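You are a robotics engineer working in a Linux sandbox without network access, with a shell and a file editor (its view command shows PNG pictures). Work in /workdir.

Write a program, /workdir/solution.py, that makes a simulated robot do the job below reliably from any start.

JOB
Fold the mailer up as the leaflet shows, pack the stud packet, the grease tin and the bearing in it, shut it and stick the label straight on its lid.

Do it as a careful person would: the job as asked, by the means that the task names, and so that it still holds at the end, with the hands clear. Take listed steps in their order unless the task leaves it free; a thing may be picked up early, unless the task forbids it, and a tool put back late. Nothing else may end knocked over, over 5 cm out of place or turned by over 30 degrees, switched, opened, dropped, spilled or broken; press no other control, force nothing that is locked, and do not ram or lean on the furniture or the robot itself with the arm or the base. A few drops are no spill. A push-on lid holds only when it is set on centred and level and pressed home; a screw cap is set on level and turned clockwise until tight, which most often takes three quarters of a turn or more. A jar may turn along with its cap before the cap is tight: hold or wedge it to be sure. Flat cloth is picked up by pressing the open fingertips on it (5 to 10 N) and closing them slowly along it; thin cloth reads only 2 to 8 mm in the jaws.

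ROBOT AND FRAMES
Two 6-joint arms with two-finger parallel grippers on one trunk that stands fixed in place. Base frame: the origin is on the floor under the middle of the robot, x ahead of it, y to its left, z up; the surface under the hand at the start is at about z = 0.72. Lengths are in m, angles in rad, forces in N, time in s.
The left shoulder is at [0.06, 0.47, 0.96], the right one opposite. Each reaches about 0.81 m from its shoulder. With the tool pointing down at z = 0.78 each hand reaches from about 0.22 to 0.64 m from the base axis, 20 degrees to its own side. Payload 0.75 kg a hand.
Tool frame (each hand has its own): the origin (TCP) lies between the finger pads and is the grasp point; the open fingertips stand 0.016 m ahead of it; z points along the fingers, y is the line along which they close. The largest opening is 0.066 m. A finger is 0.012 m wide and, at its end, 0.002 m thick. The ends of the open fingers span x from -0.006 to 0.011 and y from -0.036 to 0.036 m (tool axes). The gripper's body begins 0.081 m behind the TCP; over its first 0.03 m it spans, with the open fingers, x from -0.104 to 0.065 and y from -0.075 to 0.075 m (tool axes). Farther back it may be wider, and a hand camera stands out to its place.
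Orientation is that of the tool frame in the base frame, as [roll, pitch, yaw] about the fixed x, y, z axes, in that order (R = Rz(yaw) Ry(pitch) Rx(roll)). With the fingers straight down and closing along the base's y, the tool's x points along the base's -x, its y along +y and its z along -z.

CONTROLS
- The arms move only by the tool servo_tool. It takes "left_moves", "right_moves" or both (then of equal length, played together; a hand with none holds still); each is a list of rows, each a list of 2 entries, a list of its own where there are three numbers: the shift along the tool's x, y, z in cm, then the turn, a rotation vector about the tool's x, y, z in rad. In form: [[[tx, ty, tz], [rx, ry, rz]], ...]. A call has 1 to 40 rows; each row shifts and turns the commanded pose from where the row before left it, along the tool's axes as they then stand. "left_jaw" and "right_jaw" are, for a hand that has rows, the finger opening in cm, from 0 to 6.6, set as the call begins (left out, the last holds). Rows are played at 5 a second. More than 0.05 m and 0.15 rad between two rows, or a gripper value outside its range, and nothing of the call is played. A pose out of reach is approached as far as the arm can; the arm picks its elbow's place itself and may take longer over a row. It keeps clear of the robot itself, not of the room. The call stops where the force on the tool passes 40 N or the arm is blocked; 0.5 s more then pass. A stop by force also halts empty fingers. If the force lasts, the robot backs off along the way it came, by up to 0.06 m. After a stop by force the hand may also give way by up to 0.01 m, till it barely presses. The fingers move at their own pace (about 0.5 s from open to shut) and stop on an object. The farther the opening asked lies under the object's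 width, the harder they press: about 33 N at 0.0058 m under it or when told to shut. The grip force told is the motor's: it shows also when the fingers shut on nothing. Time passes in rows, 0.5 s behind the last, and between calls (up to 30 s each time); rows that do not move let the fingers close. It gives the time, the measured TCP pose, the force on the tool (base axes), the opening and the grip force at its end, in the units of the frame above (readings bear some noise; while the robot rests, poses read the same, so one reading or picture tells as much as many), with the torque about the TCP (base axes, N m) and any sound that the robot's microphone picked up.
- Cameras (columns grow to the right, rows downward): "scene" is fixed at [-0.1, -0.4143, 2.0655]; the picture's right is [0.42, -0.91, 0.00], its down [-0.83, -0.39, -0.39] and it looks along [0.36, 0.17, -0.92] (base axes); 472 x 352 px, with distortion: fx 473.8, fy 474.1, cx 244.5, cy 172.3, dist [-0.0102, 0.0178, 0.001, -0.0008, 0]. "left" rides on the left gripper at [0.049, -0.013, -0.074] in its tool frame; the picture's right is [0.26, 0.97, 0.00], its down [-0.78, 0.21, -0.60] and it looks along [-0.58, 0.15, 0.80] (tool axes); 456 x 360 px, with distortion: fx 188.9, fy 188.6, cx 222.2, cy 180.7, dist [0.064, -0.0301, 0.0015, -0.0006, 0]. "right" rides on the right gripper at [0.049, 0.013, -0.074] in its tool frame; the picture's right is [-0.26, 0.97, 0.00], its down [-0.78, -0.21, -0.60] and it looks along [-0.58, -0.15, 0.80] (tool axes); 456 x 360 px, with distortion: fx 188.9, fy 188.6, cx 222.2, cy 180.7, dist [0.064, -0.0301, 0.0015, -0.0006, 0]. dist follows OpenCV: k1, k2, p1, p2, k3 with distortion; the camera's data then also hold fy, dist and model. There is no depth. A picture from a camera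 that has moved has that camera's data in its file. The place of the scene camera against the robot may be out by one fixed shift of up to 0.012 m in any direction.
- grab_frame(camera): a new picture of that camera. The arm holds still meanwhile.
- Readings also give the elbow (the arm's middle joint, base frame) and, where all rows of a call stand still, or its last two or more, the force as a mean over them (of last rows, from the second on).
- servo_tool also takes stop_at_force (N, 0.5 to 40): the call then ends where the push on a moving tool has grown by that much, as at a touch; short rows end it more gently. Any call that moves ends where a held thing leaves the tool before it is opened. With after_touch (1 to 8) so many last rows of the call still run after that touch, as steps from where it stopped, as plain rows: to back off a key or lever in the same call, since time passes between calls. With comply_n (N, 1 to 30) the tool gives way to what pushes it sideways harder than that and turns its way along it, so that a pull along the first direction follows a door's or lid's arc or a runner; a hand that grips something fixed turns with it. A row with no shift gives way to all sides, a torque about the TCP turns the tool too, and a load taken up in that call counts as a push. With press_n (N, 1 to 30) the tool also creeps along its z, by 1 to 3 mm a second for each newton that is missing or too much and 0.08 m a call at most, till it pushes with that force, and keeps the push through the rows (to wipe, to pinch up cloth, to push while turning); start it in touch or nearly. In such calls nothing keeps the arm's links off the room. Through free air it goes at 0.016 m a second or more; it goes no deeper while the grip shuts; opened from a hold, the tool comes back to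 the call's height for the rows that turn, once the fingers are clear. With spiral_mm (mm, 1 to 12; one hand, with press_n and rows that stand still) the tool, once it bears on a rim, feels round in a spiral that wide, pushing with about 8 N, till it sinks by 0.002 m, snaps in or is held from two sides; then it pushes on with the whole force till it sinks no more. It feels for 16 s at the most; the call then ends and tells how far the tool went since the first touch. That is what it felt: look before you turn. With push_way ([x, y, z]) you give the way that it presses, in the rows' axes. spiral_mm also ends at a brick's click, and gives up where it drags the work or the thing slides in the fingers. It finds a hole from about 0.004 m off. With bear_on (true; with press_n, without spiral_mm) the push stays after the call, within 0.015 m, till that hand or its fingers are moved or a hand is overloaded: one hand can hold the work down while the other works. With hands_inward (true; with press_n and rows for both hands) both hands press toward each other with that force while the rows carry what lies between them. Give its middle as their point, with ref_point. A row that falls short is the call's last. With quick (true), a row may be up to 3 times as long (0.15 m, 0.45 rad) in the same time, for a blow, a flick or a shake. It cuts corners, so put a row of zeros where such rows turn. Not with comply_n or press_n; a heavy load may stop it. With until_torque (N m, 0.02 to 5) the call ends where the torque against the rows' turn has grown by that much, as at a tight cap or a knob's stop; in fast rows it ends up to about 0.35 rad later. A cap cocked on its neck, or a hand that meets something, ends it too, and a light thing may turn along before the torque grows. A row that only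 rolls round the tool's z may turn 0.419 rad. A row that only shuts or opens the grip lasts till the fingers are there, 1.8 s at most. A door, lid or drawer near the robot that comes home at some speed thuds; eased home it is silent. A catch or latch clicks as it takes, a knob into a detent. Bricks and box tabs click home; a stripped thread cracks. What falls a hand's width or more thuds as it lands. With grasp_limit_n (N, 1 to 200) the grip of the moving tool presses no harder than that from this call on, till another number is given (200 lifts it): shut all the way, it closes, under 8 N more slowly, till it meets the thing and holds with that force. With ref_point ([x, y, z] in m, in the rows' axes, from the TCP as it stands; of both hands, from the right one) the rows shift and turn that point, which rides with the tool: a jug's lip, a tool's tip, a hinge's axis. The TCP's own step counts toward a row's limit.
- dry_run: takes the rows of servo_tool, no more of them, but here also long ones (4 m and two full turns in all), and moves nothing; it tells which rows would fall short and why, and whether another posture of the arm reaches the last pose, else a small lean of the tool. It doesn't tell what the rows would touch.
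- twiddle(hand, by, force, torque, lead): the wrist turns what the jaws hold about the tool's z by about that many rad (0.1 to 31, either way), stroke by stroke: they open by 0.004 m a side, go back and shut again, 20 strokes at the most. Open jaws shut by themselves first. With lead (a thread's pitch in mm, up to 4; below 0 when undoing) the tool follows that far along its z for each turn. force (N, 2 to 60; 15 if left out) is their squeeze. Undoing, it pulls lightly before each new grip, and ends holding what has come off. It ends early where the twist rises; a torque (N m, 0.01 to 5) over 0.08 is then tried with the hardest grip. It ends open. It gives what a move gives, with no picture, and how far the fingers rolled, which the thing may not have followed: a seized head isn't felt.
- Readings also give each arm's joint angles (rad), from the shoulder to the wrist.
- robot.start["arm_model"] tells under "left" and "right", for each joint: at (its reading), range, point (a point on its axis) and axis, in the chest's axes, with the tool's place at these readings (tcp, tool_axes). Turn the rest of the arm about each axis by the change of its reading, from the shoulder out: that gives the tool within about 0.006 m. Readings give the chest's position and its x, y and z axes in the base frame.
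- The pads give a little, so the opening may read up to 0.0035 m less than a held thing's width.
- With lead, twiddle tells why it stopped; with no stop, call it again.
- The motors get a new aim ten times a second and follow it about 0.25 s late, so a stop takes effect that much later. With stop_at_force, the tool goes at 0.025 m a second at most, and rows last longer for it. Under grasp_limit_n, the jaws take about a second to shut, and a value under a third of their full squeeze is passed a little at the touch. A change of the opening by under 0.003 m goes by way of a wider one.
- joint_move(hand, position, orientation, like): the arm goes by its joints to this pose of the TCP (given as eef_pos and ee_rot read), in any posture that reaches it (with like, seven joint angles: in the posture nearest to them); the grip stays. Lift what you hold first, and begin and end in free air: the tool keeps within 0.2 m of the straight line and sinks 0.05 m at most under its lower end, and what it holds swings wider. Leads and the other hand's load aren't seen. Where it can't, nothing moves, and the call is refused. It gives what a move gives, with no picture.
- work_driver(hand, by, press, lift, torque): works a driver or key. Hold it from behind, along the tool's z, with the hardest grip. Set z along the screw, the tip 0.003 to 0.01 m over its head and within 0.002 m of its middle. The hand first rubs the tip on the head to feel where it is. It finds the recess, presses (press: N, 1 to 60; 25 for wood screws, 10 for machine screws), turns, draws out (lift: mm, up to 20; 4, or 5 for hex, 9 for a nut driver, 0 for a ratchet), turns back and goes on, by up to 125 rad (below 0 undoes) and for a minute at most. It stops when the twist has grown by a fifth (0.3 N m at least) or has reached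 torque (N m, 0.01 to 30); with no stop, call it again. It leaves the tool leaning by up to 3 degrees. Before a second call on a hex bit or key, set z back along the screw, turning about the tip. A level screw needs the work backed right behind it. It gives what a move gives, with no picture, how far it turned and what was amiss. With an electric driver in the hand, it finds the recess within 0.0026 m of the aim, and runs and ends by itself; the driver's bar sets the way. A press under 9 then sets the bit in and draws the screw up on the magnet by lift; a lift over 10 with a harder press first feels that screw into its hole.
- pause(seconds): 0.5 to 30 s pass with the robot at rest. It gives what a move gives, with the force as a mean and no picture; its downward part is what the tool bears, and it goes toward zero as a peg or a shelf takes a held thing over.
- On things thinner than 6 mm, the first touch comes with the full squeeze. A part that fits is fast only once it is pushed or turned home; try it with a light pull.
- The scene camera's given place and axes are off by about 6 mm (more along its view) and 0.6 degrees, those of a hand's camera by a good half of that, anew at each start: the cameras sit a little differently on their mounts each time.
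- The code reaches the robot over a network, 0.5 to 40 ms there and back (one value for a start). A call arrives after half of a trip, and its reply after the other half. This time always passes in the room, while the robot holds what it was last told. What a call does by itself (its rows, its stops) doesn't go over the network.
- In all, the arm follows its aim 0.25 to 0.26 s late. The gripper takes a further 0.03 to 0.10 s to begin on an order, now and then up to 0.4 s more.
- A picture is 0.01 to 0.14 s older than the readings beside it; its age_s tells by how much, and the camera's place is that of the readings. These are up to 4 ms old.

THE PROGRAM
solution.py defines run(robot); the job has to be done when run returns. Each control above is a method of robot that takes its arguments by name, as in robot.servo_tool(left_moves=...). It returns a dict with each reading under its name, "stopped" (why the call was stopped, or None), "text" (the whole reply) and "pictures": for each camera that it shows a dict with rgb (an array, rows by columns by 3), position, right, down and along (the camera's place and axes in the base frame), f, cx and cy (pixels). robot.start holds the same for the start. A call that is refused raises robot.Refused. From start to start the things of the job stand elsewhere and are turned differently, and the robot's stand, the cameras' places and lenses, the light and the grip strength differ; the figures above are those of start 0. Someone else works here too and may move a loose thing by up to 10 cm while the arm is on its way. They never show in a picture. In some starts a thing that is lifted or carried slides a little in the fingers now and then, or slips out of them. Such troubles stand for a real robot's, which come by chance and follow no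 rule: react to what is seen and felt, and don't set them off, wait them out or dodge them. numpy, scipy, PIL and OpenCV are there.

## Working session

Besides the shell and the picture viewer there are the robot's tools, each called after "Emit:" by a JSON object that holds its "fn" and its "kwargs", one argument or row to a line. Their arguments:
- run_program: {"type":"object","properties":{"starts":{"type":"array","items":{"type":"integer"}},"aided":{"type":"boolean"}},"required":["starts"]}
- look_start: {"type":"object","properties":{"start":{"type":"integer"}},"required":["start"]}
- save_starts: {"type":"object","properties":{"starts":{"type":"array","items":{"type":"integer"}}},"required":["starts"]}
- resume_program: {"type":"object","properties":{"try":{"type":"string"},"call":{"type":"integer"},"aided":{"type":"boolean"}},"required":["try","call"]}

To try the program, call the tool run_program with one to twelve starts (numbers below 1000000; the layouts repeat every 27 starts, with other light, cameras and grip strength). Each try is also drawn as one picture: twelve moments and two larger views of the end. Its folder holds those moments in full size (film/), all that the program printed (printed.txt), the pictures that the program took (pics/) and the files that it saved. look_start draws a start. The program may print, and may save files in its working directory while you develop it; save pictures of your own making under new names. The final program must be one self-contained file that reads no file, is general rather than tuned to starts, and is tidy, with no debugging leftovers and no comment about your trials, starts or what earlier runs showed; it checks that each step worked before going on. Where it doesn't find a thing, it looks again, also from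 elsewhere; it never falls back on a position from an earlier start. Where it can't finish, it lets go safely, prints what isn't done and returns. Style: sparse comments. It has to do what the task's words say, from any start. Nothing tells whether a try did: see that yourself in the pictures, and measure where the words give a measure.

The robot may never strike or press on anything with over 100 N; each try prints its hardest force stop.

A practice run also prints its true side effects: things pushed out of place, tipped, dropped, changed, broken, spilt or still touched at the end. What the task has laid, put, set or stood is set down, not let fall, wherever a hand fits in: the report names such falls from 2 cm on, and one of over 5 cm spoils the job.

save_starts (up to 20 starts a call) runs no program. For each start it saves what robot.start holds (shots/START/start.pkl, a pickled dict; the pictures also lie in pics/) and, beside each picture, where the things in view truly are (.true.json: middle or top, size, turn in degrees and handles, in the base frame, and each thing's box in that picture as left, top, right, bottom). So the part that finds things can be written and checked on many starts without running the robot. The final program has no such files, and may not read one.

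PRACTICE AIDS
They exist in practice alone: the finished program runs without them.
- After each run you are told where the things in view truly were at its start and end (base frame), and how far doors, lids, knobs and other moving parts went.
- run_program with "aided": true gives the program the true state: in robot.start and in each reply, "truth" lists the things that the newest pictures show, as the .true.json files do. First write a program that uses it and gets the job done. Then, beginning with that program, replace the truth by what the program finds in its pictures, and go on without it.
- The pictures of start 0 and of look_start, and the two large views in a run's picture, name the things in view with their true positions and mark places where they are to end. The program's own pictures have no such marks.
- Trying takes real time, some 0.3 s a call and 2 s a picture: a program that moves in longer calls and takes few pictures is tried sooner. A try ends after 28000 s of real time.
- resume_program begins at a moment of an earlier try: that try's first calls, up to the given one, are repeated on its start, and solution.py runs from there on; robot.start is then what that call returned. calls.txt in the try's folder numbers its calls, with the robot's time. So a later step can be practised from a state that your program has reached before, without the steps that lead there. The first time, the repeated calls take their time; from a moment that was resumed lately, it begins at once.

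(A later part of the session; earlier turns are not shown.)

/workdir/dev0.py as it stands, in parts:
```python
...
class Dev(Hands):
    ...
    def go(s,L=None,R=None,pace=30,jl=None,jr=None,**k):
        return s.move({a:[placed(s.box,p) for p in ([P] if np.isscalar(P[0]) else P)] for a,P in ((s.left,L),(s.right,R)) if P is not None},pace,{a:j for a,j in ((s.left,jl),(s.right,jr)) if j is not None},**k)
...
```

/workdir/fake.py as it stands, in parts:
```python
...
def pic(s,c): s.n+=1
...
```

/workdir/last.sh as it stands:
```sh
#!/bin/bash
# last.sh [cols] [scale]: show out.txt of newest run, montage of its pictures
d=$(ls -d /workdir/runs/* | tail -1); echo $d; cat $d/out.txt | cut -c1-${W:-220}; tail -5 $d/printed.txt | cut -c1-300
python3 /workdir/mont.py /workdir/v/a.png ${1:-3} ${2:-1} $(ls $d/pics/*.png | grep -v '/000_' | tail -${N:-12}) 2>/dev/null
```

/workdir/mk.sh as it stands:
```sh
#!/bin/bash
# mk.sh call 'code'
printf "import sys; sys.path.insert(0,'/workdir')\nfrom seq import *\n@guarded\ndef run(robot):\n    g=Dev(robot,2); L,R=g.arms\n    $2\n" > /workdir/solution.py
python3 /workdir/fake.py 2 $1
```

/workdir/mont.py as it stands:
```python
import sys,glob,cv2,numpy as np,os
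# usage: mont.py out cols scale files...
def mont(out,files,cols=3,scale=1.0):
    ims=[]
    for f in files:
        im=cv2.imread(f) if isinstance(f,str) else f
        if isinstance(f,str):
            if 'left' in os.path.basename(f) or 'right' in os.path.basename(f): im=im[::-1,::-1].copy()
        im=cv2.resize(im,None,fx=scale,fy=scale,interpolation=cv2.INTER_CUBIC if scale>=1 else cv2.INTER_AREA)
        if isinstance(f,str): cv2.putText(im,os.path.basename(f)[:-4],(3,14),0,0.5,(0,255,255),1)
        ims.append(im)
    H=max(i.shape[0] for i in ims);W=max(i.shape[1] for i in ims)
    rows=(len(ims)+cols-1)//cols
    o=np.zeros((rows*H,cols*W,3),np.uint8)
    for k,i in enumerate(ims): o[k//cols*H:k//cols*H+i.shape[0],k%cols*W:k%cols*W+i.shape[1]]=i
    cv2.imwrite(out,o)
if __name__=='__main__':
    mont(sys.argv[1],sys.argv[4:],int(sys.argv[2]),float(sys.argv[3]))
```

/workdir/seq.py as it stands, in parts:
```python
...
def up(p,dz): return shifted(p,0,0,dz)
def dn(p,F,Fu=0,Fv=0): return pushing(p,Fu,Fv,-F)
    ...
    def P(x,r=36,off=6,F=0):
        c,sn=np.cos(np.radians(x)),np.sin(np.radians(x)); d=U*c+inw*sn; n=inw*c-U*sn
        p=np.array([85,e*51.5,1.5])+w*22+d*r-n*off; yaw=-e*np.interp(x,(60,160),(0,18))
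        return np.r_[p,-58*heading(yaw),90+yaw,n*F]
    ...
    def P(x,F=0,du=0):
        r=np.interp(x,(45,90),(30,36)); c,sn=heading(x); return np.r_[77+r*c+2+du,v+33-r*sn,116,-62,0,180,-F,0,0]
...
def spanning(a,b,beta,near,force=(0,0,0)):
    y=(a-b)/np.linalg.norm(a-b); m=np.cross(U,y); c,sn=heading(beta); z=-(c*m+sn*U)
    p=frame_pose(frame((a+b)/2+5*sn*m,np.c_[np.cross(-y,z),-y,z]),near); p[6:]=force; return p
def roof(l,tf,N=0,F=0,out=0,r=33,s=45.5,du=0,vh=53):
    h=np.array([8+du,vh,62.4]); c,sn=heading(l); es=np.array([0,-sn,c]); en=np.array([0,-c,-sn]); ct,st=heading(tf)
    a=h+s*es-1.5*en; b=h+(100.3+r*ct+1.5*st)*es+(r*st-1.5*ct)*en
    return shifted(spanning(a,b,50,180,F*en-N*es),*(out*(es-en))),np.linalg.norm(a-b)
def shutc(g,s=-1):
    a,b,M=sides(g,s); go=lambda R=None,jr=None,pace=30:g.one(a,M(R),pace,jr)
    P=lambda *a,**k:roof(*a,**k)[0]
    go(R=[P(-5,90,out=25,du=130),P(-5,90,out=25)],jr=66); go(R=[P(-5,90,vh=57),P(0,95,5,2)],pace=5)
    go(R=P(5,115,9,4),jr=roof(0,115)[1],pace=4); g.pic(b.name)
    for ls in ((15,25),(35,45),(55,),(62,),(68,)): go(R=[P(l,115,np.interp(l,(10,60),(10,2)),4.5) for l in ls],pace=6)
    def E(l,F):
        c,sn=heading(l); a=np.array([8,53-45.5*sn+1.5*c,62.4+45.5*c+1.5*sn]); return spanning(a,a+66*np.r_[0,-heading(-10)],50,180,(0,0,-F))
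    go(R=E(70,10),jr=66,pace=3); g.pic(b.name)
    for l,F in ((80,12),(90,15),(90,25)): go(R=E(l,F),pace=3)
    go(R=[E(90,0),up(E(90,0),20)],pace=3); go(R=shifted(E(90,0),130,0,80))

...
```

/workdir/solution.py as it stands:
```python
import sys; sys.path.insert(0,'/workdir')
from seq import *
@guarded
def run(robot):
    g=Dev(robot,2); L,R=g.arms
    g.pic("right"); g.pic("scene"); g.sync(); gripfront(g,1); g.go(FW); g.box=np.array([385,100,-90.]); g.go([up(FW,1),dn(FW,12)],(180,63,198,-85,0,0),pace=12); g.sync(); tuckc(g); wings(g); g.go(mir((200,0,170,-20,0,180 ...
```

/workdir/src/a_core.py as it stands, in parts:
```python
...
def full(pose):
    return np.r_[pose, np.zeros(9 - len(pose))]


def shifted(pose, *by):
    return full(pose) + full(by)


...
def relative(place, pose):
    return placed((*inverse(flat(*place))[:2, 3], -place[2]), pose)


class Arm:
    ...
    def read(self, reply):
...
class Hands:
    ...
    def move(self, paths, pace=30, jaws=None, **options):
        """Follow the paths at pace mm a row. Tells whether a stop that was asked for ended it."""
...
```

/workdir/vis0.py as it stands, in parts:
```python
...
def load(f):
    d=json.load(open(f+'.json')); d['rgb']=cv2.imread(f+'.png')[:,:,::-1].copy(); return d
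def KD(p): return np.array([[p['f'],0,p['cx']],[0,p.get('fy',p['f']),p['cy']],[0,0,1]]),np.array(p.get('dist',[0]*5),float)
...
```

Emit:
{"fn": "resume_program", "kwargs": {
  "try": "042_start2",
  "call": 174,
  "aided": true
}}

```text
start 2: the program ran to its end; ended at 536 s after 57 calls; force stops 0; side effects: none; picture: runs/052_start2/film.png
truly, at the start (base frame, m): mailer middle [0.304, -0.015, 0.721], turned -96.0 degrees; stud packet middle [0.252, 0.296, 0.728], turned -146.0 degrees; mailer inside top [0.308, -0.015, 0.723], turned -96.0 degrees; grease tin middle [0.475, 0.259, 0.728], turned -122.0 degrees; bearing middle [0.42, 0.137, 0.728], turned 145.0 degrees; label middle [0.411, -0.496, 0.795], turned -84.0 degrees; mailer right back ear middle [0.373, -0.131, 0.721], turned to 0.0 degrees (shut 90.0, open 0.0); mailer right lid wing middle [0.455, -0.131, 0.721], turned to 0.0 degrees (shut 90.0, open 0.0); mailer right wall top middle [0.288, -0.167, 0.721], turned to -0.0 degrees (shut 90.0, open 0.0); mailer right inner wall middle [0.284, -0.2, 0.721], turned to -0.0 degrees (shut 90.0, open 0.0); mailer right outer wall middle [0.291, -0.133, 0.721], turned to -0.0 degrees (shut 90.0, open 0.0); mailer back wall middle [0.386, -0.024, 0.721], turned to -0.0 degrees (shut 90.0, open 0.0); mailer left inner wall middle [0.324, 0.17, 0.721], turned to -0.0 degrees (shut 90.0, open 0.0); mailer lid middle [0.466, -0.032, 0.721], turned to -0.0 degrees (shut 90.0, open 0.0); mailer left wall top middle [0.321, 0.137, 0.721], turned to -0.0 degrees (shut 90.0, open 0.0); mailer right front ear middle [0.213, -0.113, 0.721], turned to -0.0 degrees (shut 90.0, open 0.0)
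truly, at the end (base frame, m): mailer middle [0.392, 0.075, 0.721], turned -93.0 degrees; stud packet middle [0.395, 0.102, 0.731], turned -3.0 degrees; mailer inside top [0.396, 0.075, 0.723], turned -93.0 degrees; grease tin middle [0.419, 0.036, 0.731], turned 102.0 degrees; bearing middle [0.378, 0.05, 0.731], turned 6.0 degrees; mailer right wall top middle [0.388, -0.01, 0.783], turned to 86.9 degrees (shut 90.0, open 0.0); mailer left lid wing middle [0.433, 0.15, 0.834], turned to 88.7 degrees (shut 90.0, open 0.0); mailer right lid wing middle [0.426, 0.001, 0.834], turned to 101.8 degrees (shut 90.0, open 0.0); mailer right outer wall middle [0.388, -0.014, 0.752], turned to 89.5 degrees (shut 90.0, open 0.0); mailer right inner wall middle [0.388, -0.007, 0.753], turned to 92.4 degrees (shut 90.0, open 0.0); mailer left wall top middle [0.396, 0.16, 0.783], turned to 85.8 degrees (shut 90.0, open 0.0); mailer left back ear middle [0.427, 0.158, 0.752], turned to 89.4 degrees (shut 90.0, open 0.0); mailer tuck flap middle [0.432, 0.073, 0.896], turned to 62.1 degrees (shut 90.0, open 0.0); mailer left outer wall middle [0.397, 0.163, 0.752], turned to 89.5 degrees (shut 90.0, open 0.0); mailer left inner wall middle [0.396, 0.156, 0.753], turned to 93.5 degrees (shut 90.0, open 0.0); mailer lid middle [0.452, 0.072, 0.832], turned to 0.0 degrees (shut 90.0, open 0.0)
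truly, parts that move: mailer right back ear turns from 90 (shut) to 0 (open) degrees: 0 at the start, 0 to 0 on the way, 0 at the end; mailer right lid wing turns from 90 (shut) to 0 (open) degrees: 0 at the start, -6.7 to 172 on the way, 101.8 at the end; mailer right wall top turns from 90 (shut) to 0 (open) degrees: -0 at the start, -0 to 87.3 on the way, 86.9 at the end; mailer right inner wall turns from 90 (shut) to 0 (open) degrees: -0 at the start, -0 to 92.4 on the way, 92.4 at the end; mailer right outer wall turns from 90 (shut) to 0 (open) degrees: -0 at the start, -0 to 89.5 on the way, 89.5 at the end; mailer back wall turns from 90 (shut) to 0 (open) degrees: -0 at the start, -0 to 86.4 on the way, 86 at the end; mailer left inner wall turns from 90 (shut) to 0 (open) degrees: -0 at the start, -0 to 93.5 on the way, 93.5 at the end; mailer lid turns from 90 (shut) to 0 (open) degrees: -0 at the start, -3.1 to 5.5 on the way, 0 at the end
```

```bash
cd /workdir && N=6 ./last.sh 3 1 | tail -n +15
```

```text
#189 R(46 66 110) e(0 4 2) F(5 -5 1) M(0 2 1)t1 fw=91 l=-3 rlw=137 tf=63  
#190 R(40 51 110) e(3 5 -2) F(-3 6 0) o19 M(0 2 1) l=2 rlw=156  
#193 L(-160 -53 108) e(1 -1 -1) F(2 4 -2) o22 M(-2 2 -1) rlw=160  
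#194 L(-108 125 110) e(1 0 -1) F(-1 -5 2) M(-2 1 -1)  
#195 R(42 56 110) e(-1 0 0) F(4 -5 2) o7 M(-3 3 -2)t1 rlw=172  
#196 L(-46 66 110) e(3 0 1) F(-2 -4 2) M(1 8 -2)t1 llw=138  
#197 L(-42 56 110) e(-2 1 -1) F(0 4 0) o5 R(42 51 110) e(2 5 -3) F(-3 5 -2) o20 M(11 7 2) bw=86 llw=172 l=3 rlw=160  
#198 L(-50 36 110) e(0 -1 -4) F(1 4 -3) R(50 36 110) e(2 3 -3) F(-4 5 -4) M(19 8 1) llw=90 l=1 rlw=102  
#199 L(-180 36 120) e(0 -2 -2) F(1 2 -2) R(180 36 120) e(0 3 -3) F(-4 4 -3) M(21 7 0)  
#200 L(-200 0 170) e(1 0 0) F(0 -1 -3) R(200 0 110) e(0 2 -1) F(-1 0 3) M(21 7 0)  
  pic 201 scene M(21 7 0)
  pic 202 right M(21 7 0) lbe=89
{'name': 'stud packet', 'centre': [0.252, 0.257, 0.728], 'size': [0.07, 0.036, 0.016], 'yaw': -160.0, 'tilt': 0, 'foot_top_z': [0.72, 0.736]}
#204 L(-258 131 6) e(0 0 -1) F(0 -2 4) o43   
#205 L(-181 -33 130) e(0 0 -1) F(3 3 -2) o43   
#206 L(-181 -33 130) e(0 0 -1) F(3 3 -2) o43   
#207 L(22 -2 10) e(0 -1 1) F(-4 -3 3) o43   
#208 L(22 -2 10) e(0 0 0) F(-4 -3 1) o51   
#209 L(22 -34 28) e(-1 1 -1) F(5 4 -3) o51 M(-1 -5 0)  
#210 L(22 -10 12) e(2 0 3) F(0 -3 -1) o24 M(-1 4 -2)  
#211 L(-150 -60 120) e(2 0 -2) F(3 2 -2) o24 M(-1 4 -2)  
#212 L(-181 -33 130) e(1 -2 -3) F(1 3 -1) o24 M(-1 4 -2)  
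  pic 213 scene M(-1 4 -2)
grease tin ['(29 29 11 193)', '(-217 165 8 -32)', '(-170 -151 8 -67)']
#215 L(-217 165 6) e(1 2 1) F(-1 -4 3) o40   
#216 L(-179 -43 130) e(0 0 -1) F(2 3 -2) o40   
#217 L(-179 -43 130) e(0 0 -1) F(3 3 -2) o40   
#218 L(22 -19 10) e(2 1 3) F(-7 -3 5) o40 M(4 -1 0) fw=89  
#219 L(22 -19 10) e(1 -1 0) F(-4 -2 2) o48 M(4 -1 0)  
#220 L(-150 -60 120) e(1 -1 0) F(3 2 -2) o48 M(4 -2 0)  
#221 L(-179 -43 130) e(2 0 -2) F(1 2 -1) o48 M(4 -2 0)  
  pic 222 scene M(4 -2 0)
bearing ['(36 29 11 192)', '(20 -11 11 101)', '(-174 -149 8 -67)']
#224 L(-174 -149 6) e(1 1 -2) F(-1 -1 4) o35   
#225 L(-183 -42 130) e(1 0 -1) F(3 2 -2) o35   
#226 L(-29 -2 10) e(2 1 2) F(-4 -4 3) o35   
#227 L(-29 -2 10) e(3 1 1) F(-2 -3 2) o42   
#228 L(-150 -60 120) e(2 0 0) F(3 3 -1) o42   
#229 L(-183 -42 130) e(2 -2 -4) F(3 3 0) o42   
  pic 230 scene 
stud packet ['(38 29 11 195)', '(26 -13 11 99)', '(-27 2 11 90)']
#231 L(-170 60 170) e(1 0 -1) F(-1 -4 1) o42   
EXC Failed("the left hand can't reach [467.  79. 162. -47. -56. -61.   0.   0.   0.]") [('run', 66), ('run', 6), ('shutc', 179), ('<lambda>', 177), ('one', 42), ('go', 40), ('move', 234), ('plan', 226)]
```

View /workdir/v/a.png

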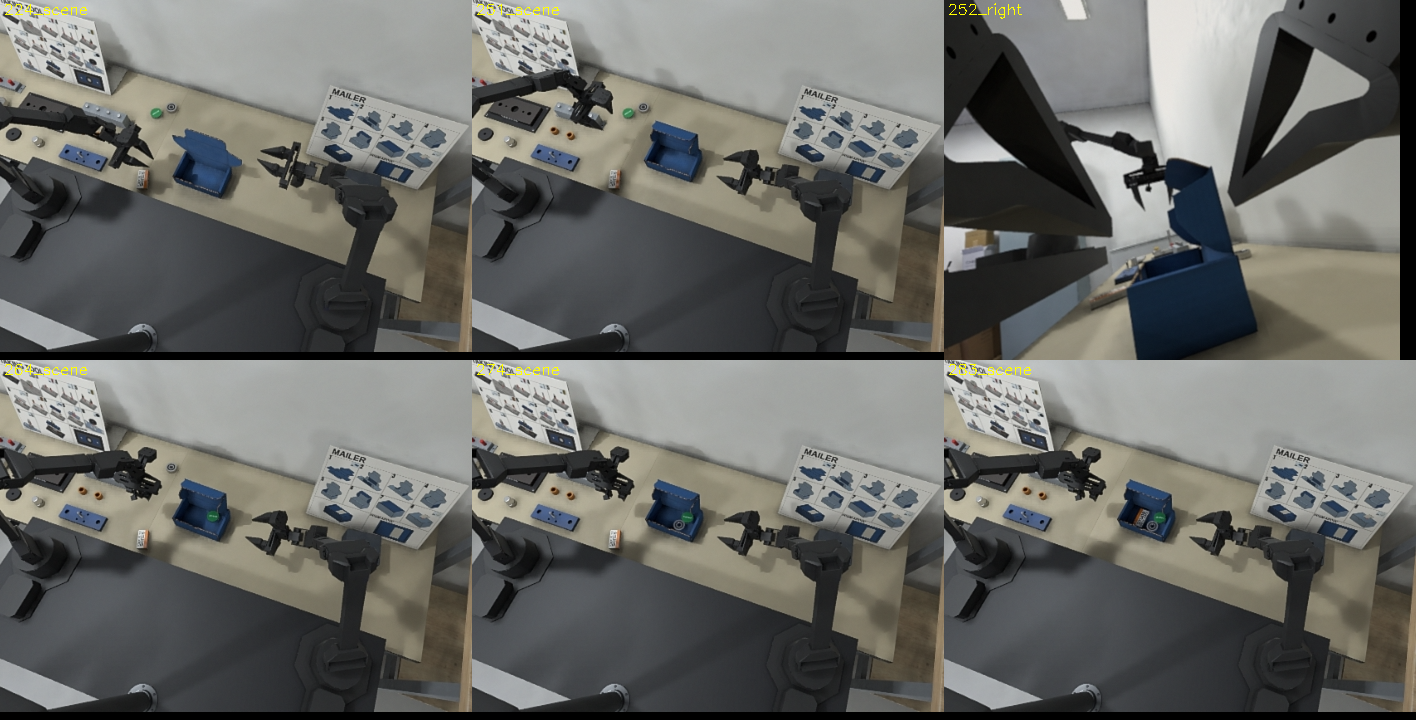

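```bash
cd /workdir; python3 - <<'E'
s=open('seq.py').read()
s=s.replace("spanning(a,b,50,180,F*en-N*es)","spanning(a,b,np.interp(l,(0,40),(62,50)),180,F*en-N*es)")
s=s.replace("go(R=[P(-5,90,out=25,du=130),P(-5,90,out=25)],jr=66); go(R=[P(-5,90,vh=57),P(0,95,5,2)],pace=5)","go(R=[P(-5,62,out=18,du=130,s=59),P(-5,62,out=18,s=59)],jr=66); go(R=[P(-4,62,vh=56,s=59),P(-2,75,5,0,s=52),P(0,90,7,0)],pace=4)")
s=s.replace("go(R=P(5,115,9,4)","go(R=P(5,115,9,1.5)").replace("for ls in ((15,25),(35,45),(55,),(62,),(68,)): go(R=[P(l,115,np.interp(l,(10,60),(10,2)),4.5)","for ls in ((15,25),(35,45),(55,),(62,),(68,)): go(R=[P(l,115,np.interp(l,(10,60),(10,3)),np.interp(l,(10,60),(2,5)))")
open('seq.py','w').write(s)
E
./mk.sh 231 'g.pic("right"); g.pic("scene"); g.sync(); shutc(g); g.pic("right"); g.pic("left"); g.call("pause",seconds=10); g.move({R:[(400,-200,200,0,30,0),(400,-400,200,0,0,0),(390,-496,110,0,0,0)]}); g.pic("right"); g.move({R:[(290,-496,110,0,0,0),(290,-500,40,10,0,0)]}); g.pic("right"); g.move({R:[(290,-500,140,0,0,0),(470,-490,130,20,0,0)]}); g.pic("right"); g.pic("scene")'
```

```text
dry ok
```

Emit:
{"fn": "resume_program", "kwargs": {
  "try": "052_start2",
  "call": 231,
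  "aided": true
}}

```text
start 2: the program ran to its end; ended at 580 s after 28 calls; force stops 0; side effects: none; picture: runs/053_start2/film.png
truly, at the start (base frame, m): mailer middle [0.304, -0.015, 0.721], turned -96.0 degrees; stud packet middle [0.252, 0.296, 0.728], turned -146.0 degrees; mailer inside top [0.308, -0.015, 0.723], turned -96.0 degrees; grease tin middle [0.475, 0.259, 0.728], turned -122.0 degrees; bearing middle [0.42, 0.137, 0.728], turned 145.0 degrees; label middle [0.411, -0.496, 0.795], turned -84.0 degrees; mailer right back ear middle [0.373, -0.131, 0.721], turned to 0.0 degrees (shut 90.0, open 0.0); mailer right lid wing middle [0.455, -0.131, 0.721], turned to 0.0 degrees (shut 90.0, open 0.0); mailer right wall top middle [0.288, -0.167, 0.721], turned to -0.0 degrees (shut 90.0, open 0.0); mailer right inner wall middle [0.284, -0.2, 0.721], turned to -0.0 degrees (shut 90.0, open 0.0); mailer right outer wall middle [0.291, -0.133, 0.721], turned to -0.0 degrees (shut 90.0, open 0.0); mailer back wall middle [0.386, -0.024, 0.721], turned to -0.0 degrees (shut 90.0, open 0.0); mailer left inner wall middle [0.324, 0.17, 0.721], turned to -0.0 degrees (shut 90.0, open 0.0); mailer lid middle [0.466, -0.032, 0.721], turned to -0.0 degrees (shut 90.0, open 0.0); mailer left wall top middle [0.321, 0.137, 0.721], turned to -0.0 degrees (shut 90.0, open 0.0); mailer right front ear middle [0.213, -0.113, 0.721], turned to -0.0 degrees (shut 90.0, open 0.0)
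truly, at the end (base frame, m): mailer middle [0.395, 0.074, 0.721], turned -93.0 degrees; label middle [0.411, -0.496, 0.795], turned -84.0 degrees; label feeder middle [0.457, -0.491, 0.757], turned -84.0 degrees; mailer left wall top middle [0.4, 0.159, 0.783], turned to 85.7 degrees (shut 90.0, open 0.0); mailer left front ear middle [0.369, 0.161, 0.752], turned to 89.4 degrees (shut 90.0, open 0.0); mailer left outer wall middle [0.4, 0.162, 0.752], turned to 89.6 degrees (shut 90.0, open 0.0); mailer left lid wing middle [0.401, 0.151, 0.758], turned to 89.0 degrees (shut 90.0, open 0.0); leaflet middle [0.622, -0.487, 0.863], turned -91.0 degrees; mailer left inner wall middle [0.4, 0.155, 0.753], turned to 93.6 degrees (shut 90.0, open 0.0); mailer lid middle [0.395, 0.074, 0.78], turned to 91.4 degrees (shut 90.0, open 0.0); mailer tuck flap middle [0.346, 0.077, 0.751], turned to 88.1 degrees (shut 90.0, open 0.0); mailer front wall middle [0.341, 0.077, 0.752], turned to 85.3 degrees (shut 90.0, open 0.0); mailer back wall middle [0.446, 0.071, 0.752], turned to 91.3 degrees (shut 90.0, open 0.0); mailer right wall top middle [0.39, -0.011, 0.783], turned to 86.9 degrees (shut 90.0, open 0.0); mailer right inner wall middle [0.39, -0.007, 0.753], turned to 92.4 degrees (shut 90.0, open 0.0); mailer right front ear middle [0.359, -0.009, 0.752], turned to 89.4 degrees (shut 90.0, open 0.0)
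truly, parts that move: mailer right back ear turns from 90 (shut) to 0 (open) degrees: 0 at the start, 0 to 0 on the way, 0 at the end; mailer right lid wing turns from 90 (shut) to 0 (open) degrees: 0 at the start, -6.7 to 172 on the way, 101.7 at the end; mailer right wall top turns from 90 (shut) to 0 (open) degrees: -0 at the start, -0 to 87.3 on the way, 86.9 at the end; mailer right inner wall turns from 90 (shut) to 0 (open) degrees: -0 at the start, -0 to 92.4 on the way, 92.4 at the end; mailer right outer wall turns from 90 (shut) to 0 (open) degrees: -0 at the start, -0 to 89.5 on the way, 89.5 at the end; mailer back wall turns from 90 (shut) to 0 (open) degrees: -0 at the start, -0 to 91.3 on the way, 91.3 at the end; mailer left inner wall turns from 90 (shut) to 0 (open) degrees: -0 at the start, -0 to 93.6 on the way, 93.6 at the end; mailer lid turns from 90 (shut) to 0 (open) degrees: -0 at the start, -3.1 to 91.4 on the way, 91.4 at the end
```

```bash
cd /workdir && N=6 ./last.sh 3 1
```

```text
/workdir/runs/053_start2
resumed at 231 (0.2 0.0 -0.2 0.2 0.0 0.0 0.3)
  pic 232 right lbe=89 liw=94 llw=89 low=90 lwt=86 riw=92 rlw=102 row=90 rwt=87 tf=62
  pic 233 scene 
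#234 L(-8 71 169) e(3 -1 0) F(-2 -6 1) bw=86  
#235 L(-8 41 138) e(0 -3 -10) F(3 5 1) l=8 tf=104  
#236 L(-8 36 130) e(1 -6 -3) F(-2 1 9) o55 bw=90 l=10 tf=116  
  pic 237 right 
#238 L(-8 14 120) e(1 -5 -5) F(2 1 5) o54 fw=89 l=31  
#239 L(-8 -4 103) e(1 -3 -5) F(2 3 2) o54 l=50  
#240 L(-8 -10 93) e(1 -4 -4) F(2 2 1) o54 l=60 tf=113  
#241 L(-8 -13 85) e(1 -4 -5) F(2 3 2) o54 l=67  
#242 L(-8 -15 78) e(1 -4 -5) F(-1 -3 7) o54 M(0 2 0) l=73 tf=110  
#243 L(-8 -21 89) e(-2 0 -10) F(-1 -2 6) M(0 2 0) fw=85 l=80 tf=97  
  pic 244 right M(0 2 0)
#245 L(-8 -23 81) e(-3 -4 -10) F(0 -1 9) M(0 2 0) l=91 tf=88  
#246 L(-8 -24 73) e(0 -2 -3) F(-1 -1 16) M(0 2 0)  
#247 L(-8 -24 73) e(0 -3 -3) F(0 1 26) M(0 2 0)  
#248 L(-8 -24 93) e(1 -3 -3) F(2 4 -2) M(0 2 0)  
#249 L(-138 -24 153) e(1 -1 -3) F(0 4 -2) M(0 2 0) rfe=89  
  pic 250 right M(0 2 0)
  pic 251 left M(0 2 0) lfe=89
#252 M(0 2 0)  
#253 R(569 27 110) e(2 3 -2) F(-1 0 2) M(0 2 0)  
  pic 254 right M(0 2 0)
#255 R(579 -73 40) e(-1 2 -2) F(0 2 2) M(0 2 0)  
  pic 256 right M(0 2 0)
#257 R(559 106 130) e(-1 1 -2) F(1 -4 0) M(0 2 0)  
  pic 258 right M(0 2 0)
  pic 259 scene M(0 2 0)
```

View /workdir/v/a.png

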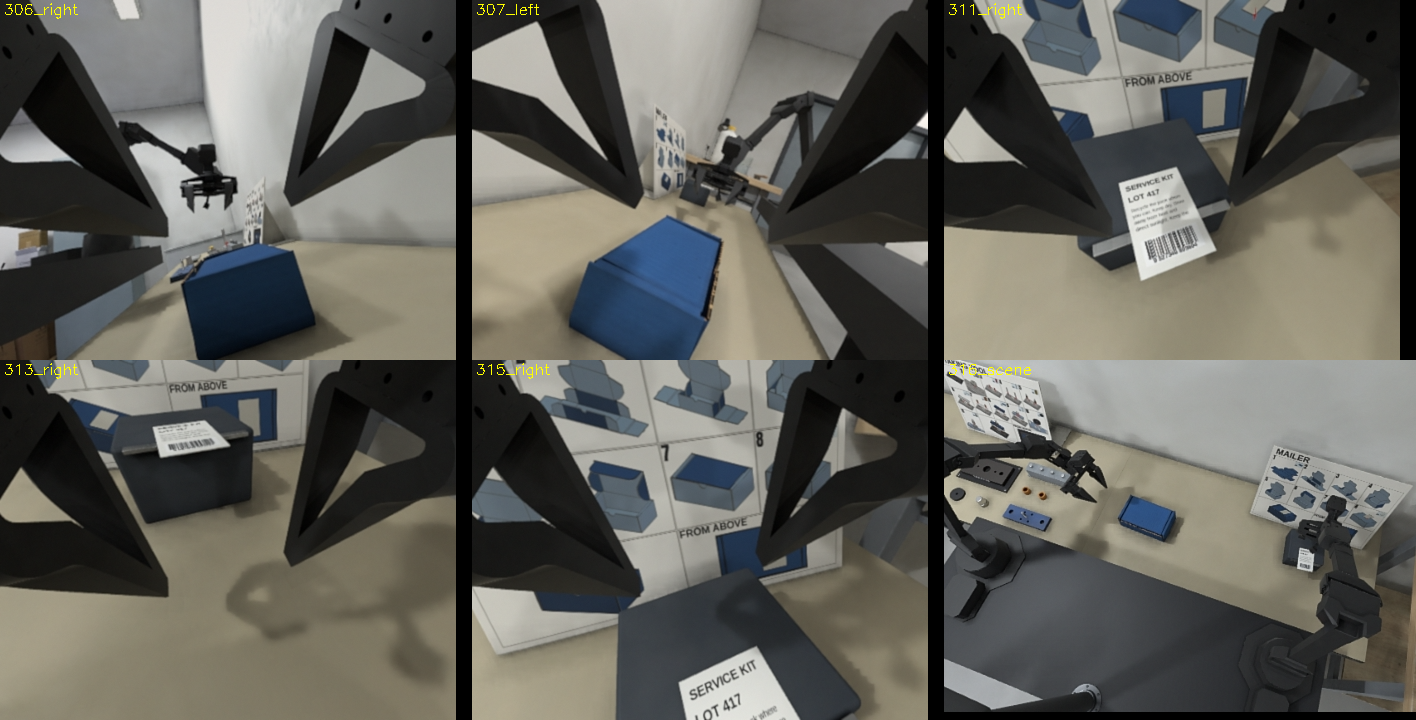

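```bash
cd /workdir; cat vis0.py | head -40; python3 - <<'E'
import json,glob,pickle,cv2,numpy as np
ims=[]
for s in range(27):
    st=pickle.load(open(f'shots/{s}/start.pkl','rb')); p=st['pictures']['scene']
    d=json.load(open(glob.glob(f'shots/{s}/pics/*scene.true.json')[0])); d=d if isinstance(d,list) else d['things']
    for t in d:
        if t['name']=='leaflet' and t['centre'][1]<0 and 'box' in t:
            l,tp,r,b=t['box']; im=p['rgb'][max(tp,0):b,max(l,0):r,::-1]
            ims.append(cv2.putText(cv2.resize(im,(300,260),interpolation=cv2.INTER_CUBIC),str(s),(5,250),0,.7,(0,0,255),2))
print(len(ims)); ims=ims[:15]; ims+=[0*ims[0]]*(-len(ims)%5)
cv2.imwrite('v/a.png',np.vstack([np.hstack(ims[i:i+5]) for i in range(0,len(ims),5)]))
cv2.imwrite('v/b.png',cv2.imread('runs/053_start2/film.png')[600:])
E
```

```text
import json,cv2,numpy as np
from scipy.spatial.transform import Rotation as Rot
def load(f):
    d=json.load(open(f+'.json')); d['rgb']=cv2.imread(f+'.png')[:,:,::-1].copy(); return d
def KD(p): return np.array([[p['f'],0,p['cx']],[0,p.get('fy',p['f']),p['cy']],[0,0,1]]),np.array(p.get('dist',[0]*5),float)
def camT(p):
    T=np.eye(4); U,_,V=np.linalg.svd(np.array([p['right'],p['down'],p['along']]).T); T[:3,:3]=U@V; T[:3,3]=p['position']; return T
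def proj(p,T,X):
    Y=(X-T[:3,3])@T[:3,:3]; x=Y[...,0]/Y[...,2]; y=Y[...,1]/Y[...,2]
    K,d=KD(p); r=np.minimum(x*x+y*y,3.0); k=1+d[0]*r+d[1]*r*r+d[4]*r**3
    xd=x*k+2*d[2]*x*y+d[3]*(r+2*x*x); yd=y*k+d[2]*(r+2*y*y)+2*d[3]*x*y
    o=np.stack([K[0,0]*xd+K[0,2],K[1,1]*yd+K[1,2]],-1); o[Y[...,2]<0.01]=-1e4
    return o
def boxT(x,y,yaw,z=0.72):
    T=np.eye(4);T[:3,:3]=Rot.from_euler('z',yaw,degrees=True).as_matrix();T[:3,3]=[x,y,z];return T
def ortho(p,T,B,z=0.003,s=2.5,u=(-240,240),v=(-140,290)):
    U,V=np.meshgrid(np.arange(u[0],u[1],1/s),np.arange(v[1],v[0],-1/s))
    X=np.stack([U/1000,V/1000,U*0+z],-1)@B[:3,:3].T+B[:3,3]
    m=proj(p,T,X).astype(np.float32)
    return cv2.remap(p['rgb'],m[...,0],m[...,1],cv2.INTER_CUBIC)
9
```

View /workdir/v/a.png

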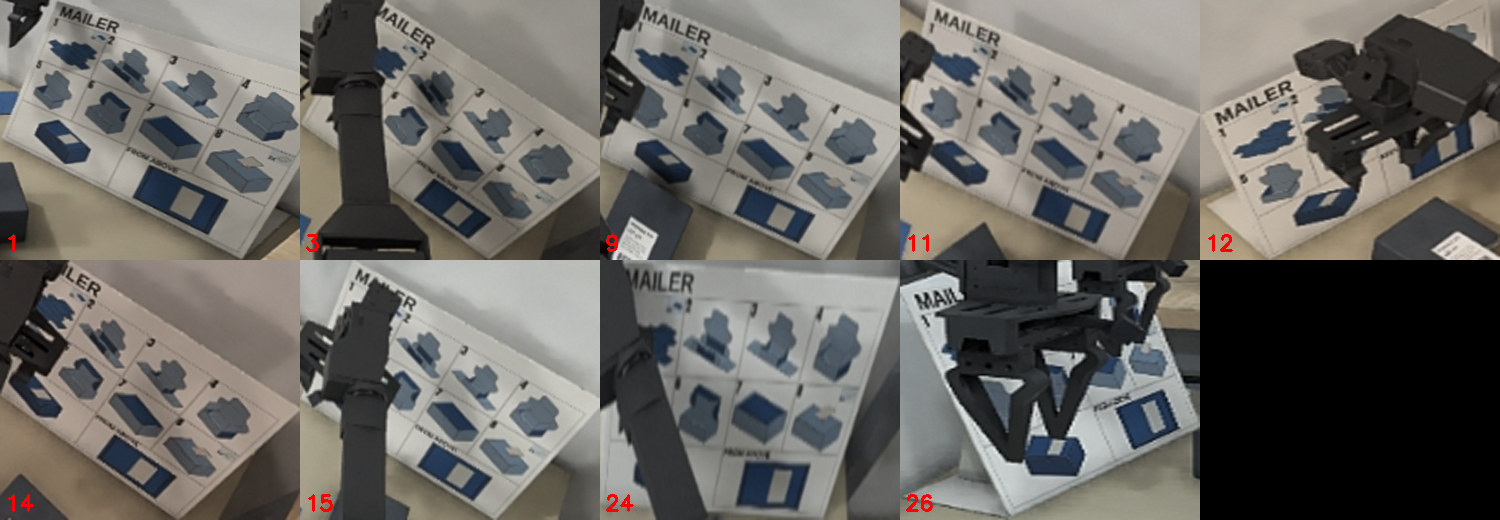

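View /workdir/v/b.png

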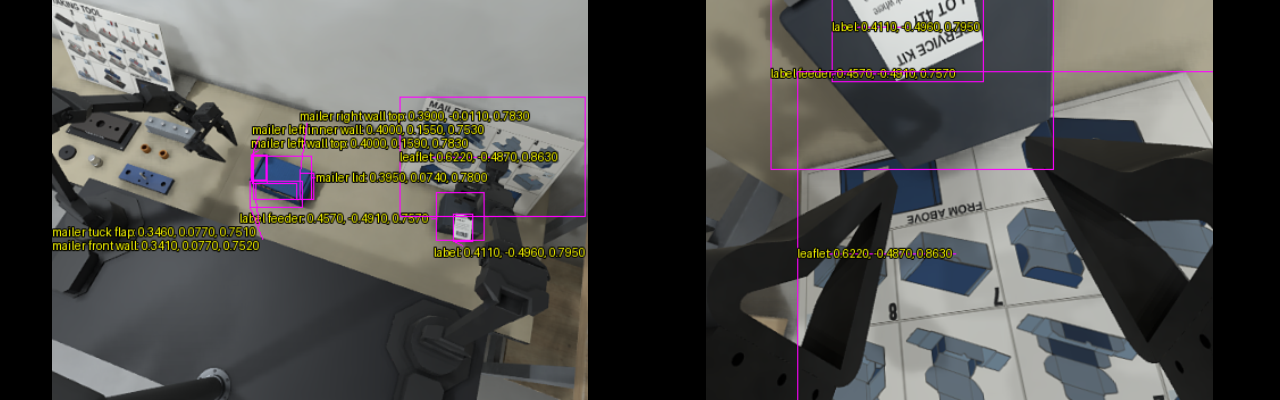

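```bash
cd /workdir && python3 - <<'E'
import cv2,numpy as np
from vis0 import *
p=load('runs/053_start2/pics/311_right'); K,d=KD(p); im=cv2.undistort(p['rgb'],K,d)[:,:,::-1]
src=np.float32([(217.5,86.5),(303,77.5),(298,126),(219.5,137)])
H=cv2.getPerspectiveTransform(src,np.float32([(0,0),(179.4,0),(179.4,106),(0,106)])*3+40)
a=cv2.warpPerspective(im,H,(620,400),flags=cv2.INTER_CUBIC)
m=(a[...,2]>100)[60:340,80:540]; ys,xs=np.where(m); print((np.percentile(xs,[1,99])+40)/3-89.7,53-(np.percentile(ys,[1,99])+20)/3)
import pickle
s=pickle.load(open('shots/24/start.pkl','rb'))['pictures']['scene']['rgb'][:,:,::-1]
b=cv2.resize(cv2.imread('runs/053_start2/pics/313_right.png')[40:170,100:280],(554,400),interpolation=cv2.INTER_CUBIC)
cv2.imwrite('v/a.png',np.hstack([a,b]))
E
```

```text
[-75.36666667  74.63333333] [ 45.66666667 -45.66666667]
```

View /workdir/v/a.png

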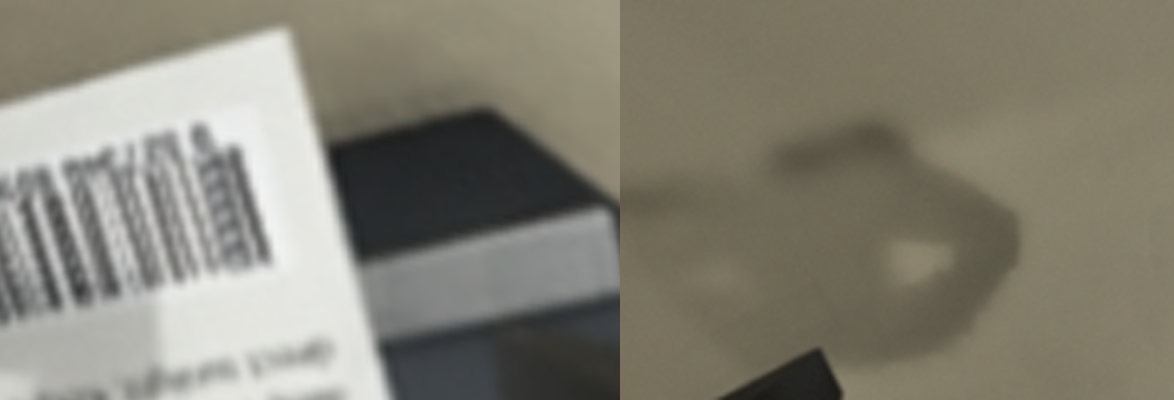

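```bash
cd /workdir && python3 - <<'E'
import cv2,numpy as np
from vis0 import *
p=load('runs/053_start2/pics/311_right'); K,d=KD(p); im=cv2.undistort(p['rgb'],K,d)[:,:,::-1]
src=np.float32([(217.5,86.5),(303,77.5),(298,126),(219.5,137)]); src=cv2.undistortPoints((np.float32([455,359])-src)[:,None],K,d,P=K)[:,0]
H=cv2.getPerspectiveTransform(src,np.float32([(0,0),(179.4,0),(179.4,106),(0,106)])*3+40)
a=cv2.warpPerspective(im,H,(620,400),flags=cv2.INTER_CUBIC)
m=(a[...,2]>100)[60:340,80:540]; ys,xs=np.where(m); print((np.percentile(xs,[1,99])+40)/3-89.7,53-(np.percentile(ys,[1,99])+20)/3)
b=cv2.resize(cv2.imread('runs/053_start2/pics/313_right.png')[::-1,::-1][40:170,100:280],(554,400),interpolation=cv2.INTER_CUBIC)
cv2.imwrite('v/a.png',np.hstack([a,b]))
E
```

```text
[-3.36666667 43.3       ] [ 35.         -41.66666667]
```

View /workdir/v/a.png

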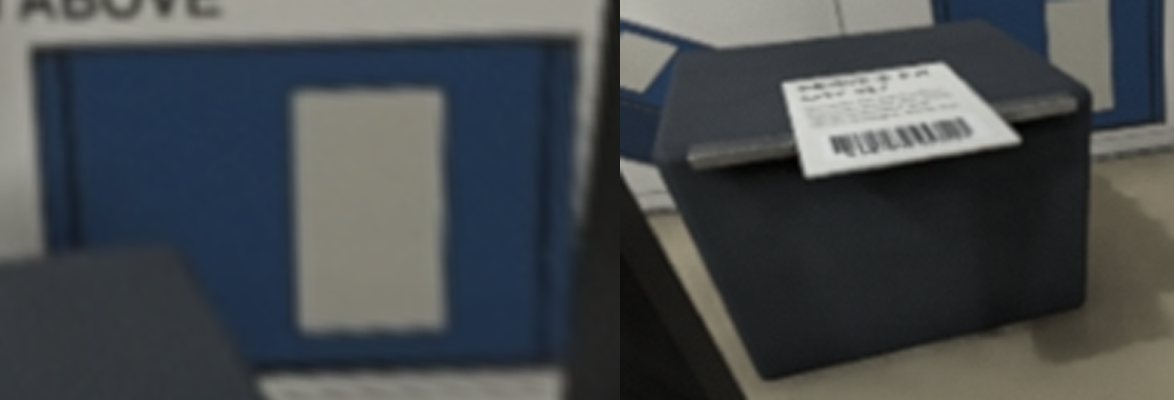

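```bash
cd /workdir && cat > lay.py <<'E'
import json,glob,numpy as np
def truth(s):
    T={}
    for f in glob.glob(f'/workdir/shots/{s}/pics/*.true.json'):
        d=json.load(open(f)); d=d if isinstance(d,list) else d['things']
        for t in d:
            if t['name']=='leaflet' and t['centre'][1]>0: continue
            T[t['name']]=t
    return T
def xy(t): return np.array([t['centre'][0]*1000,t['centre'][1]*1000,t['yaw']])
if __name__=='__main__':
    for s in range(27):
        T=truth(s); print(s,*[n[:2]+('(%d %d %d)'%tuple(xy(T[n])) if n in T else '?') for n in ('mailer','label','leaflet','stud packet')],*[n[:2]+('(%d %d)'%tuple(xy(T[n])[:2]) if n in T else '?') for n in ('grease tin','bearing')], 'fe(%d %d %d)'%tuple(xy(T['label feeder'])) if 'label' not in T and 'label feeder' in T else '')
E
python3 lay.py
```

```text
0 ma(301 -114 -81) la(340 -428 -114) le? st(330 173 -118) gr(597 24) be(418 61) 
1 ma(423 -119 144) la(251 -434 -124) le(553 -529 -87) st(329 122 27) gr(534 143) be(527 51) 
2 ma(304 -15 -96) la(411 -496 -84) le? st(252 296 -146) gr(475 259) be(420 137) 
3 ma(330 -152 -88) la(250 -481 -111) le(575 -486 -101) st(259 191 -110) gr(545 89) be(472 43) 
4 ma(336 -71 -78) la(331 -430 -107) le? st(468 229 14) gr(414 144) be(295 293) 
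5 ma(392 -89 -123) la(344 -453 -81) le? st(583 -2 4) gr(401 130) be(351 267) 
6 ma(312 -102 -86) la(251 -509 -72) le? st(523 162 -160) gr(499 242) be(362 250) 
7 ma(261 -42 -78) la(351 -337 -102) le? st(451 242 135) gr(336 195) be(570 168) 
8 ma(261 -126 -96) la(352 -443 -72) le? st(537 92 -168) gr(477 227) be(232 260) 
9 ma(283 -180 -84) la(357 -501 -96) le(569 -597 -88) st(425 23 -99) gr(339 132) be(504 61) 
10 ma(312 -95 -87) la(326 -479 -84) le? st(451 245 -46) gr(330 248) be(421 145) 
11 ma(298 -155 -79) la(310 -472 -117) le(564 -476 -80) st(469 91 -17) gr(242 89) be(426 190) 
12 ma(308 -155 -78) la(362 -467 -79) le(613 -481 -86) st(469 206 -116) gr(351 119) be(431 95) 
13 ma(292 -54 -95) la(421 -383 -94) le? st(295 303 55) gr(346 212) be(482 184) 
14 ma(318 -216 -79) la(236 -539 -98) le(535 -544 -89) st(334 94 142) gr(509 230) be(427 39) 
15 ma(261 -162 -85) la(295 -486 -88) le(566 -496 -92) st(302 108 -105) gr(415 85) be(312 191) 
16 ma(296 -129 -111) la(362 -501 -84) le? st(407 161 57) gr(496 121) be(561 8) 
17 ma(369 -200 -89) la(313 -519 -108) le? st(451 27 17) gr(234 60) be(361 221) 
18 ma(274 -110 -110) la(233 -448 -99) le? st(510 53 8) gr(420 308) be(242 115) 
19 ma(261 -99 -85) la(381 -372 -126) le? st(309 208 60) gr(416 288) be(429 97) 
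20 ma(312 -93 -106) la(380 -383 -105) le? st(539 233 145) gr(222 139) be(398 243) 
21 ma(258 -75 -103) la(228 -466 -53) le? st(277 275 90) gr(480 131) be(392 319) 
22 ma(319 -90 -89) la(275 -468 -79) le? st(438 133 145) gr(585 159) be(259 166) 
23 ma(274 -126 -106) la(339 -402 -120) le? st(275 254 13) gr(466 143) be(380 150) 
24 ma(319 -187 -89) la(221 -482 -93) le(520 -549 -88) st(252 126 -154) gr(348 83) be(570 77) 
25 ma(341 -88 -121) la(389 -446 -71) le? st(311 148 -71) gr(562 12) be(427 239) 
26 ma(263 -113 -96) la(287 -480 -115) le(573 -496 -102) st(523 64 -93) gr(322 217) be(452 58) 
```

```bash
cd /workdir; cat >> seq.py <<'E'
def lab(g): t=g.T['label']; print('   label',f(relative(g.box,np.r_[np.array(t['centre'])*1000-(0,0,720),0,0,t['yaw']])[[0,1,2,5]]),t['tilt'],t['foot_top_z'],t['size'])
def label(g):
    L,R=g.arms; B=g.tb; t=g.T['label']; g.box=np.r_[np.array(t['centre'][:2])*1000,t['yaw']]; P=full((0,-27,71,0,0,90))
    g.go(R=[up(P,30),P],pace=8,jr=60); g.go(jr=44,grasp_limit_n=5); lab(g); g.pic('right')
    g.go(R=up(P,8),pace=2); lab(g); g.go(R=shifted(P,0,5,50),pace=4); lab(g); g.pic('right')
    g.move({R:(390,-200,150,0,0,0)}); g.box=B; Q=full((20,-28,64,0,0,90)); g.go((-150,0,90,70,0,0),up(Q,40)); lab(g); g.pic('left')
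    g.go(R=up(Q,4),pace=5); lab(g); g.go(R=dn(Q,4),pace=3); lab(g); g.pic('left'); g.go(jr=60,grasp_limit_n=200); lab(g); g.go(R=up(Q,30)); lab(g); g.pic('left'); g.pic('right')
E
./mk.sh 253 'g.pic("right"); label(g)'
```

```text
   label (0 0 75 0) 0 [0.795, 0.796] [0.05, 0.075, 0.0]
   label (0 0 75 0) 0 [0.795, 0.796] [0.05, 0.075, 0.0]
   label (0 0 75 0) 0 [0.795, 0.796] [0.05, 0.075, 0.0]
EXC Failed("the right hand can't reach [366.  55. 104.   0.   0.  -3.   0.   0.   0.]") [('run', 66), ('run', 6), ('label', 223), ('go', 40), ('move', 234), ('plan', 226)]
dry ok
```

Emit:
{"fn": "resume_program", "kwargs": {
  "try": "053_start2",
  "call": 253,
  "aided": true
}}

```text
start 2: the program ran to its end; ended at 580 s after 5 calls; force stops 0; side effects: kit label is still touched; picture: runs/054_start2/film.png
truly, at the start (base frame, m): mailer middle [0.304, -0.015, 0.721], turned -96.0 degrees; stud packet middle [0.252, 0.296, 0.728], turned -146.0 degrees; mailer inside top [0.308, -0.015, 0.723], turned -96.0 degrees; grease tin middle [0.475, 0.259, 0.728], turned -122.0 degrees; bearing middle [0.42, 0.137, 0.728], turned 145.0 degrees; label middle [0.411, -0.496, 0.795], turned -84.0 degrees; mailer right back ear middle [0.373, -0.131, 0.721], turned to 0.0 degrees (shut 90.0, open 0.0); mailer right lid wing middle [0.455, -0.131, 0.721], turned to 0.0 degrees (shut 90.0, open 0.0); mailer right wall top middle [0.288, -0.167, 0.721], turned to -0.0 degrees (shut 90.0, open 0.0); mailer right inner wall middle [0.284, -0.2, 0.721], turned to -0.0 degrees (shut 90.0, open 0.0); mailer right outer wall middle [0.291, -0.133, 0.721], turned to -0.0 degrees (shut 90.0, open 0.0); mailer back wall middle [0.386, -0.024, 0.721],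 turned to -0.0 degrees (shut 90.0, open 0.0); mailer left inner wall middle [0.324, 0.17, 0.721], turned to -0.0 degrees (shut 90.0, open 0.0); mailer lid middle [0.466, -0.032, 0.721], turned to -0.0 degrees (shut 90.0, open 0.0); mailer left wall top middle [0.321, 0.137, 0.721], turned to -0.0 degrees (shut 90.0, open 0.0); mailer right front ear middle [0.213, -0.113, 0.721], turned to -0.0 degrees (shut 90.0, open 0.0)
truly, at the end (base frame, m): mailer middle [0.395, 0.074, 0.721], turned -93.0 degrees; stud packet middle [0.398, 0.101, 0.731], turned -4.0 degrees; mailer inside top [0.399, 0.074, 0.723], turned -93.0 degrees; grease tin middle [0.42, 0.034, 0.731], turned 102.0 degrees; bearing middle [0.38, 0.05, 0.731], turned 6.0 degrees; label middle [0.413, -0.498, 0.806], turned -83.0 degrees; label feeder middle [0.457, -0.491, 0.757], turned -84.0 degrees; mailer left wall top middle [0.4, 0.159, 0.783], turned to 85.7 degrees (shut 90.0, open 0.0); mailer left front ear middle [0.369, 0.161, 0.752], turned to 89.4 degrees (shut 90.0, open 0.0); mailer left outer wall middle [0.4, 0.162, 0.752], turned to 89.6 degrees (shut 90.0, open 0.0); mailer left inner wall middle [0.4, 0.155, 0.753], turned to 93.6 degrees (shut 90.0, open 0.0); mailer lid middle [0.395, 0.074, 0.78], turned to 91.4 degrees (shut 90.0, open 0.0); mailer tuck flap middle [0.346, 0.077, 0.751], turned to 88.1 degrees (shut 90.0, open 0.0); mailer front wall middle [0.341, 0.077, 0.752], turned to 85.3 degrees (shut 90.0, open 0.0); mailer back wall middle [0.446, 0.071, 0.752], turned to 91.3 degrees (shut 90.0, open 0.0); leaflet middle [0.622, -0.487, 0.863], turned -91.0 degrees
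truly, parts that move: mailer right back ear turns from 90 (shut) to 0 (open) degrees: 0 at the start, 0 to 0 on the way, 0 at the end; mailer right lid wing turns from 90 (shut) to 0 (open) degrees: 0 at the start, 0 to 101.7 on the way, 101.7 at the end; mailer right wall top turns from 90 (shut) to 0 (open) degrees: -0 at the start, -0 to 87 on the way, 86.9 at the end; mailer right inner wall turns from 90 (shut) to 0 (open) degrees: -0 at the start, -0 to -0 on the way, -0 at the end; mailer right outer wall turns from 90 (shut) to 0 (open) degrees: -0 at the start, -0 to 89.5 on the way, 89.5 at the end; mailer back wall turns from 90 (shut) to 0 (open) degrees: -0 at the start, -0 to 91.3 on the way, 91.3 at the end; mailer left inner wall turns from 90 (shut) to 0 (open) degrees: -0 at the start, -0 to 93.6 on the way, 93.6 at the end; mailer lid turns from 90 (shut) to 0 (open) degrees: -0 at the start, -0 to 91.4 on the way, 91.4 at the end
```

```bash
cd /workdir && N=6 ./last.sh 3 1
```

```text
/workdir/runs/054_start2
resumed at 253 (0.2 0.1 -0.1 0.0 -0.1 -0.1 0.0)
  pic 254 right M(0 2 0) bw=91 fw=85 lfe=89 liw=94 llw=89 low=90 lwt=86 l=91 tf=88
#255 R(0 -27 71) e(1 3 -1) F(0 2 2) o60 M(-569 44 -9)  
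#256 R(0 -27 71) e(-3 2 -3) F(-3 0 2) o50 M(-569 44 -9)  
   label (0 0 75 0) 0 [0.793, 0.796] [0.05, 0.075, 0.0]
  pic 257 right M(-569 44 -9)
#258 R(0 -27 79) e(0 3 -2) F(0 1 0) o44 M(-569 44 -9) stopped in row 4 (right hand): the held thing left the tool; the commanded pose is now the measured one 
EXC Failed('stopped in row 4 (right hand): the held thing left the tool; the commanded pose is now the measured one') [('run', 66), ('run', 6), ('label', 222), ('go', 40), ('move', 250)]
```

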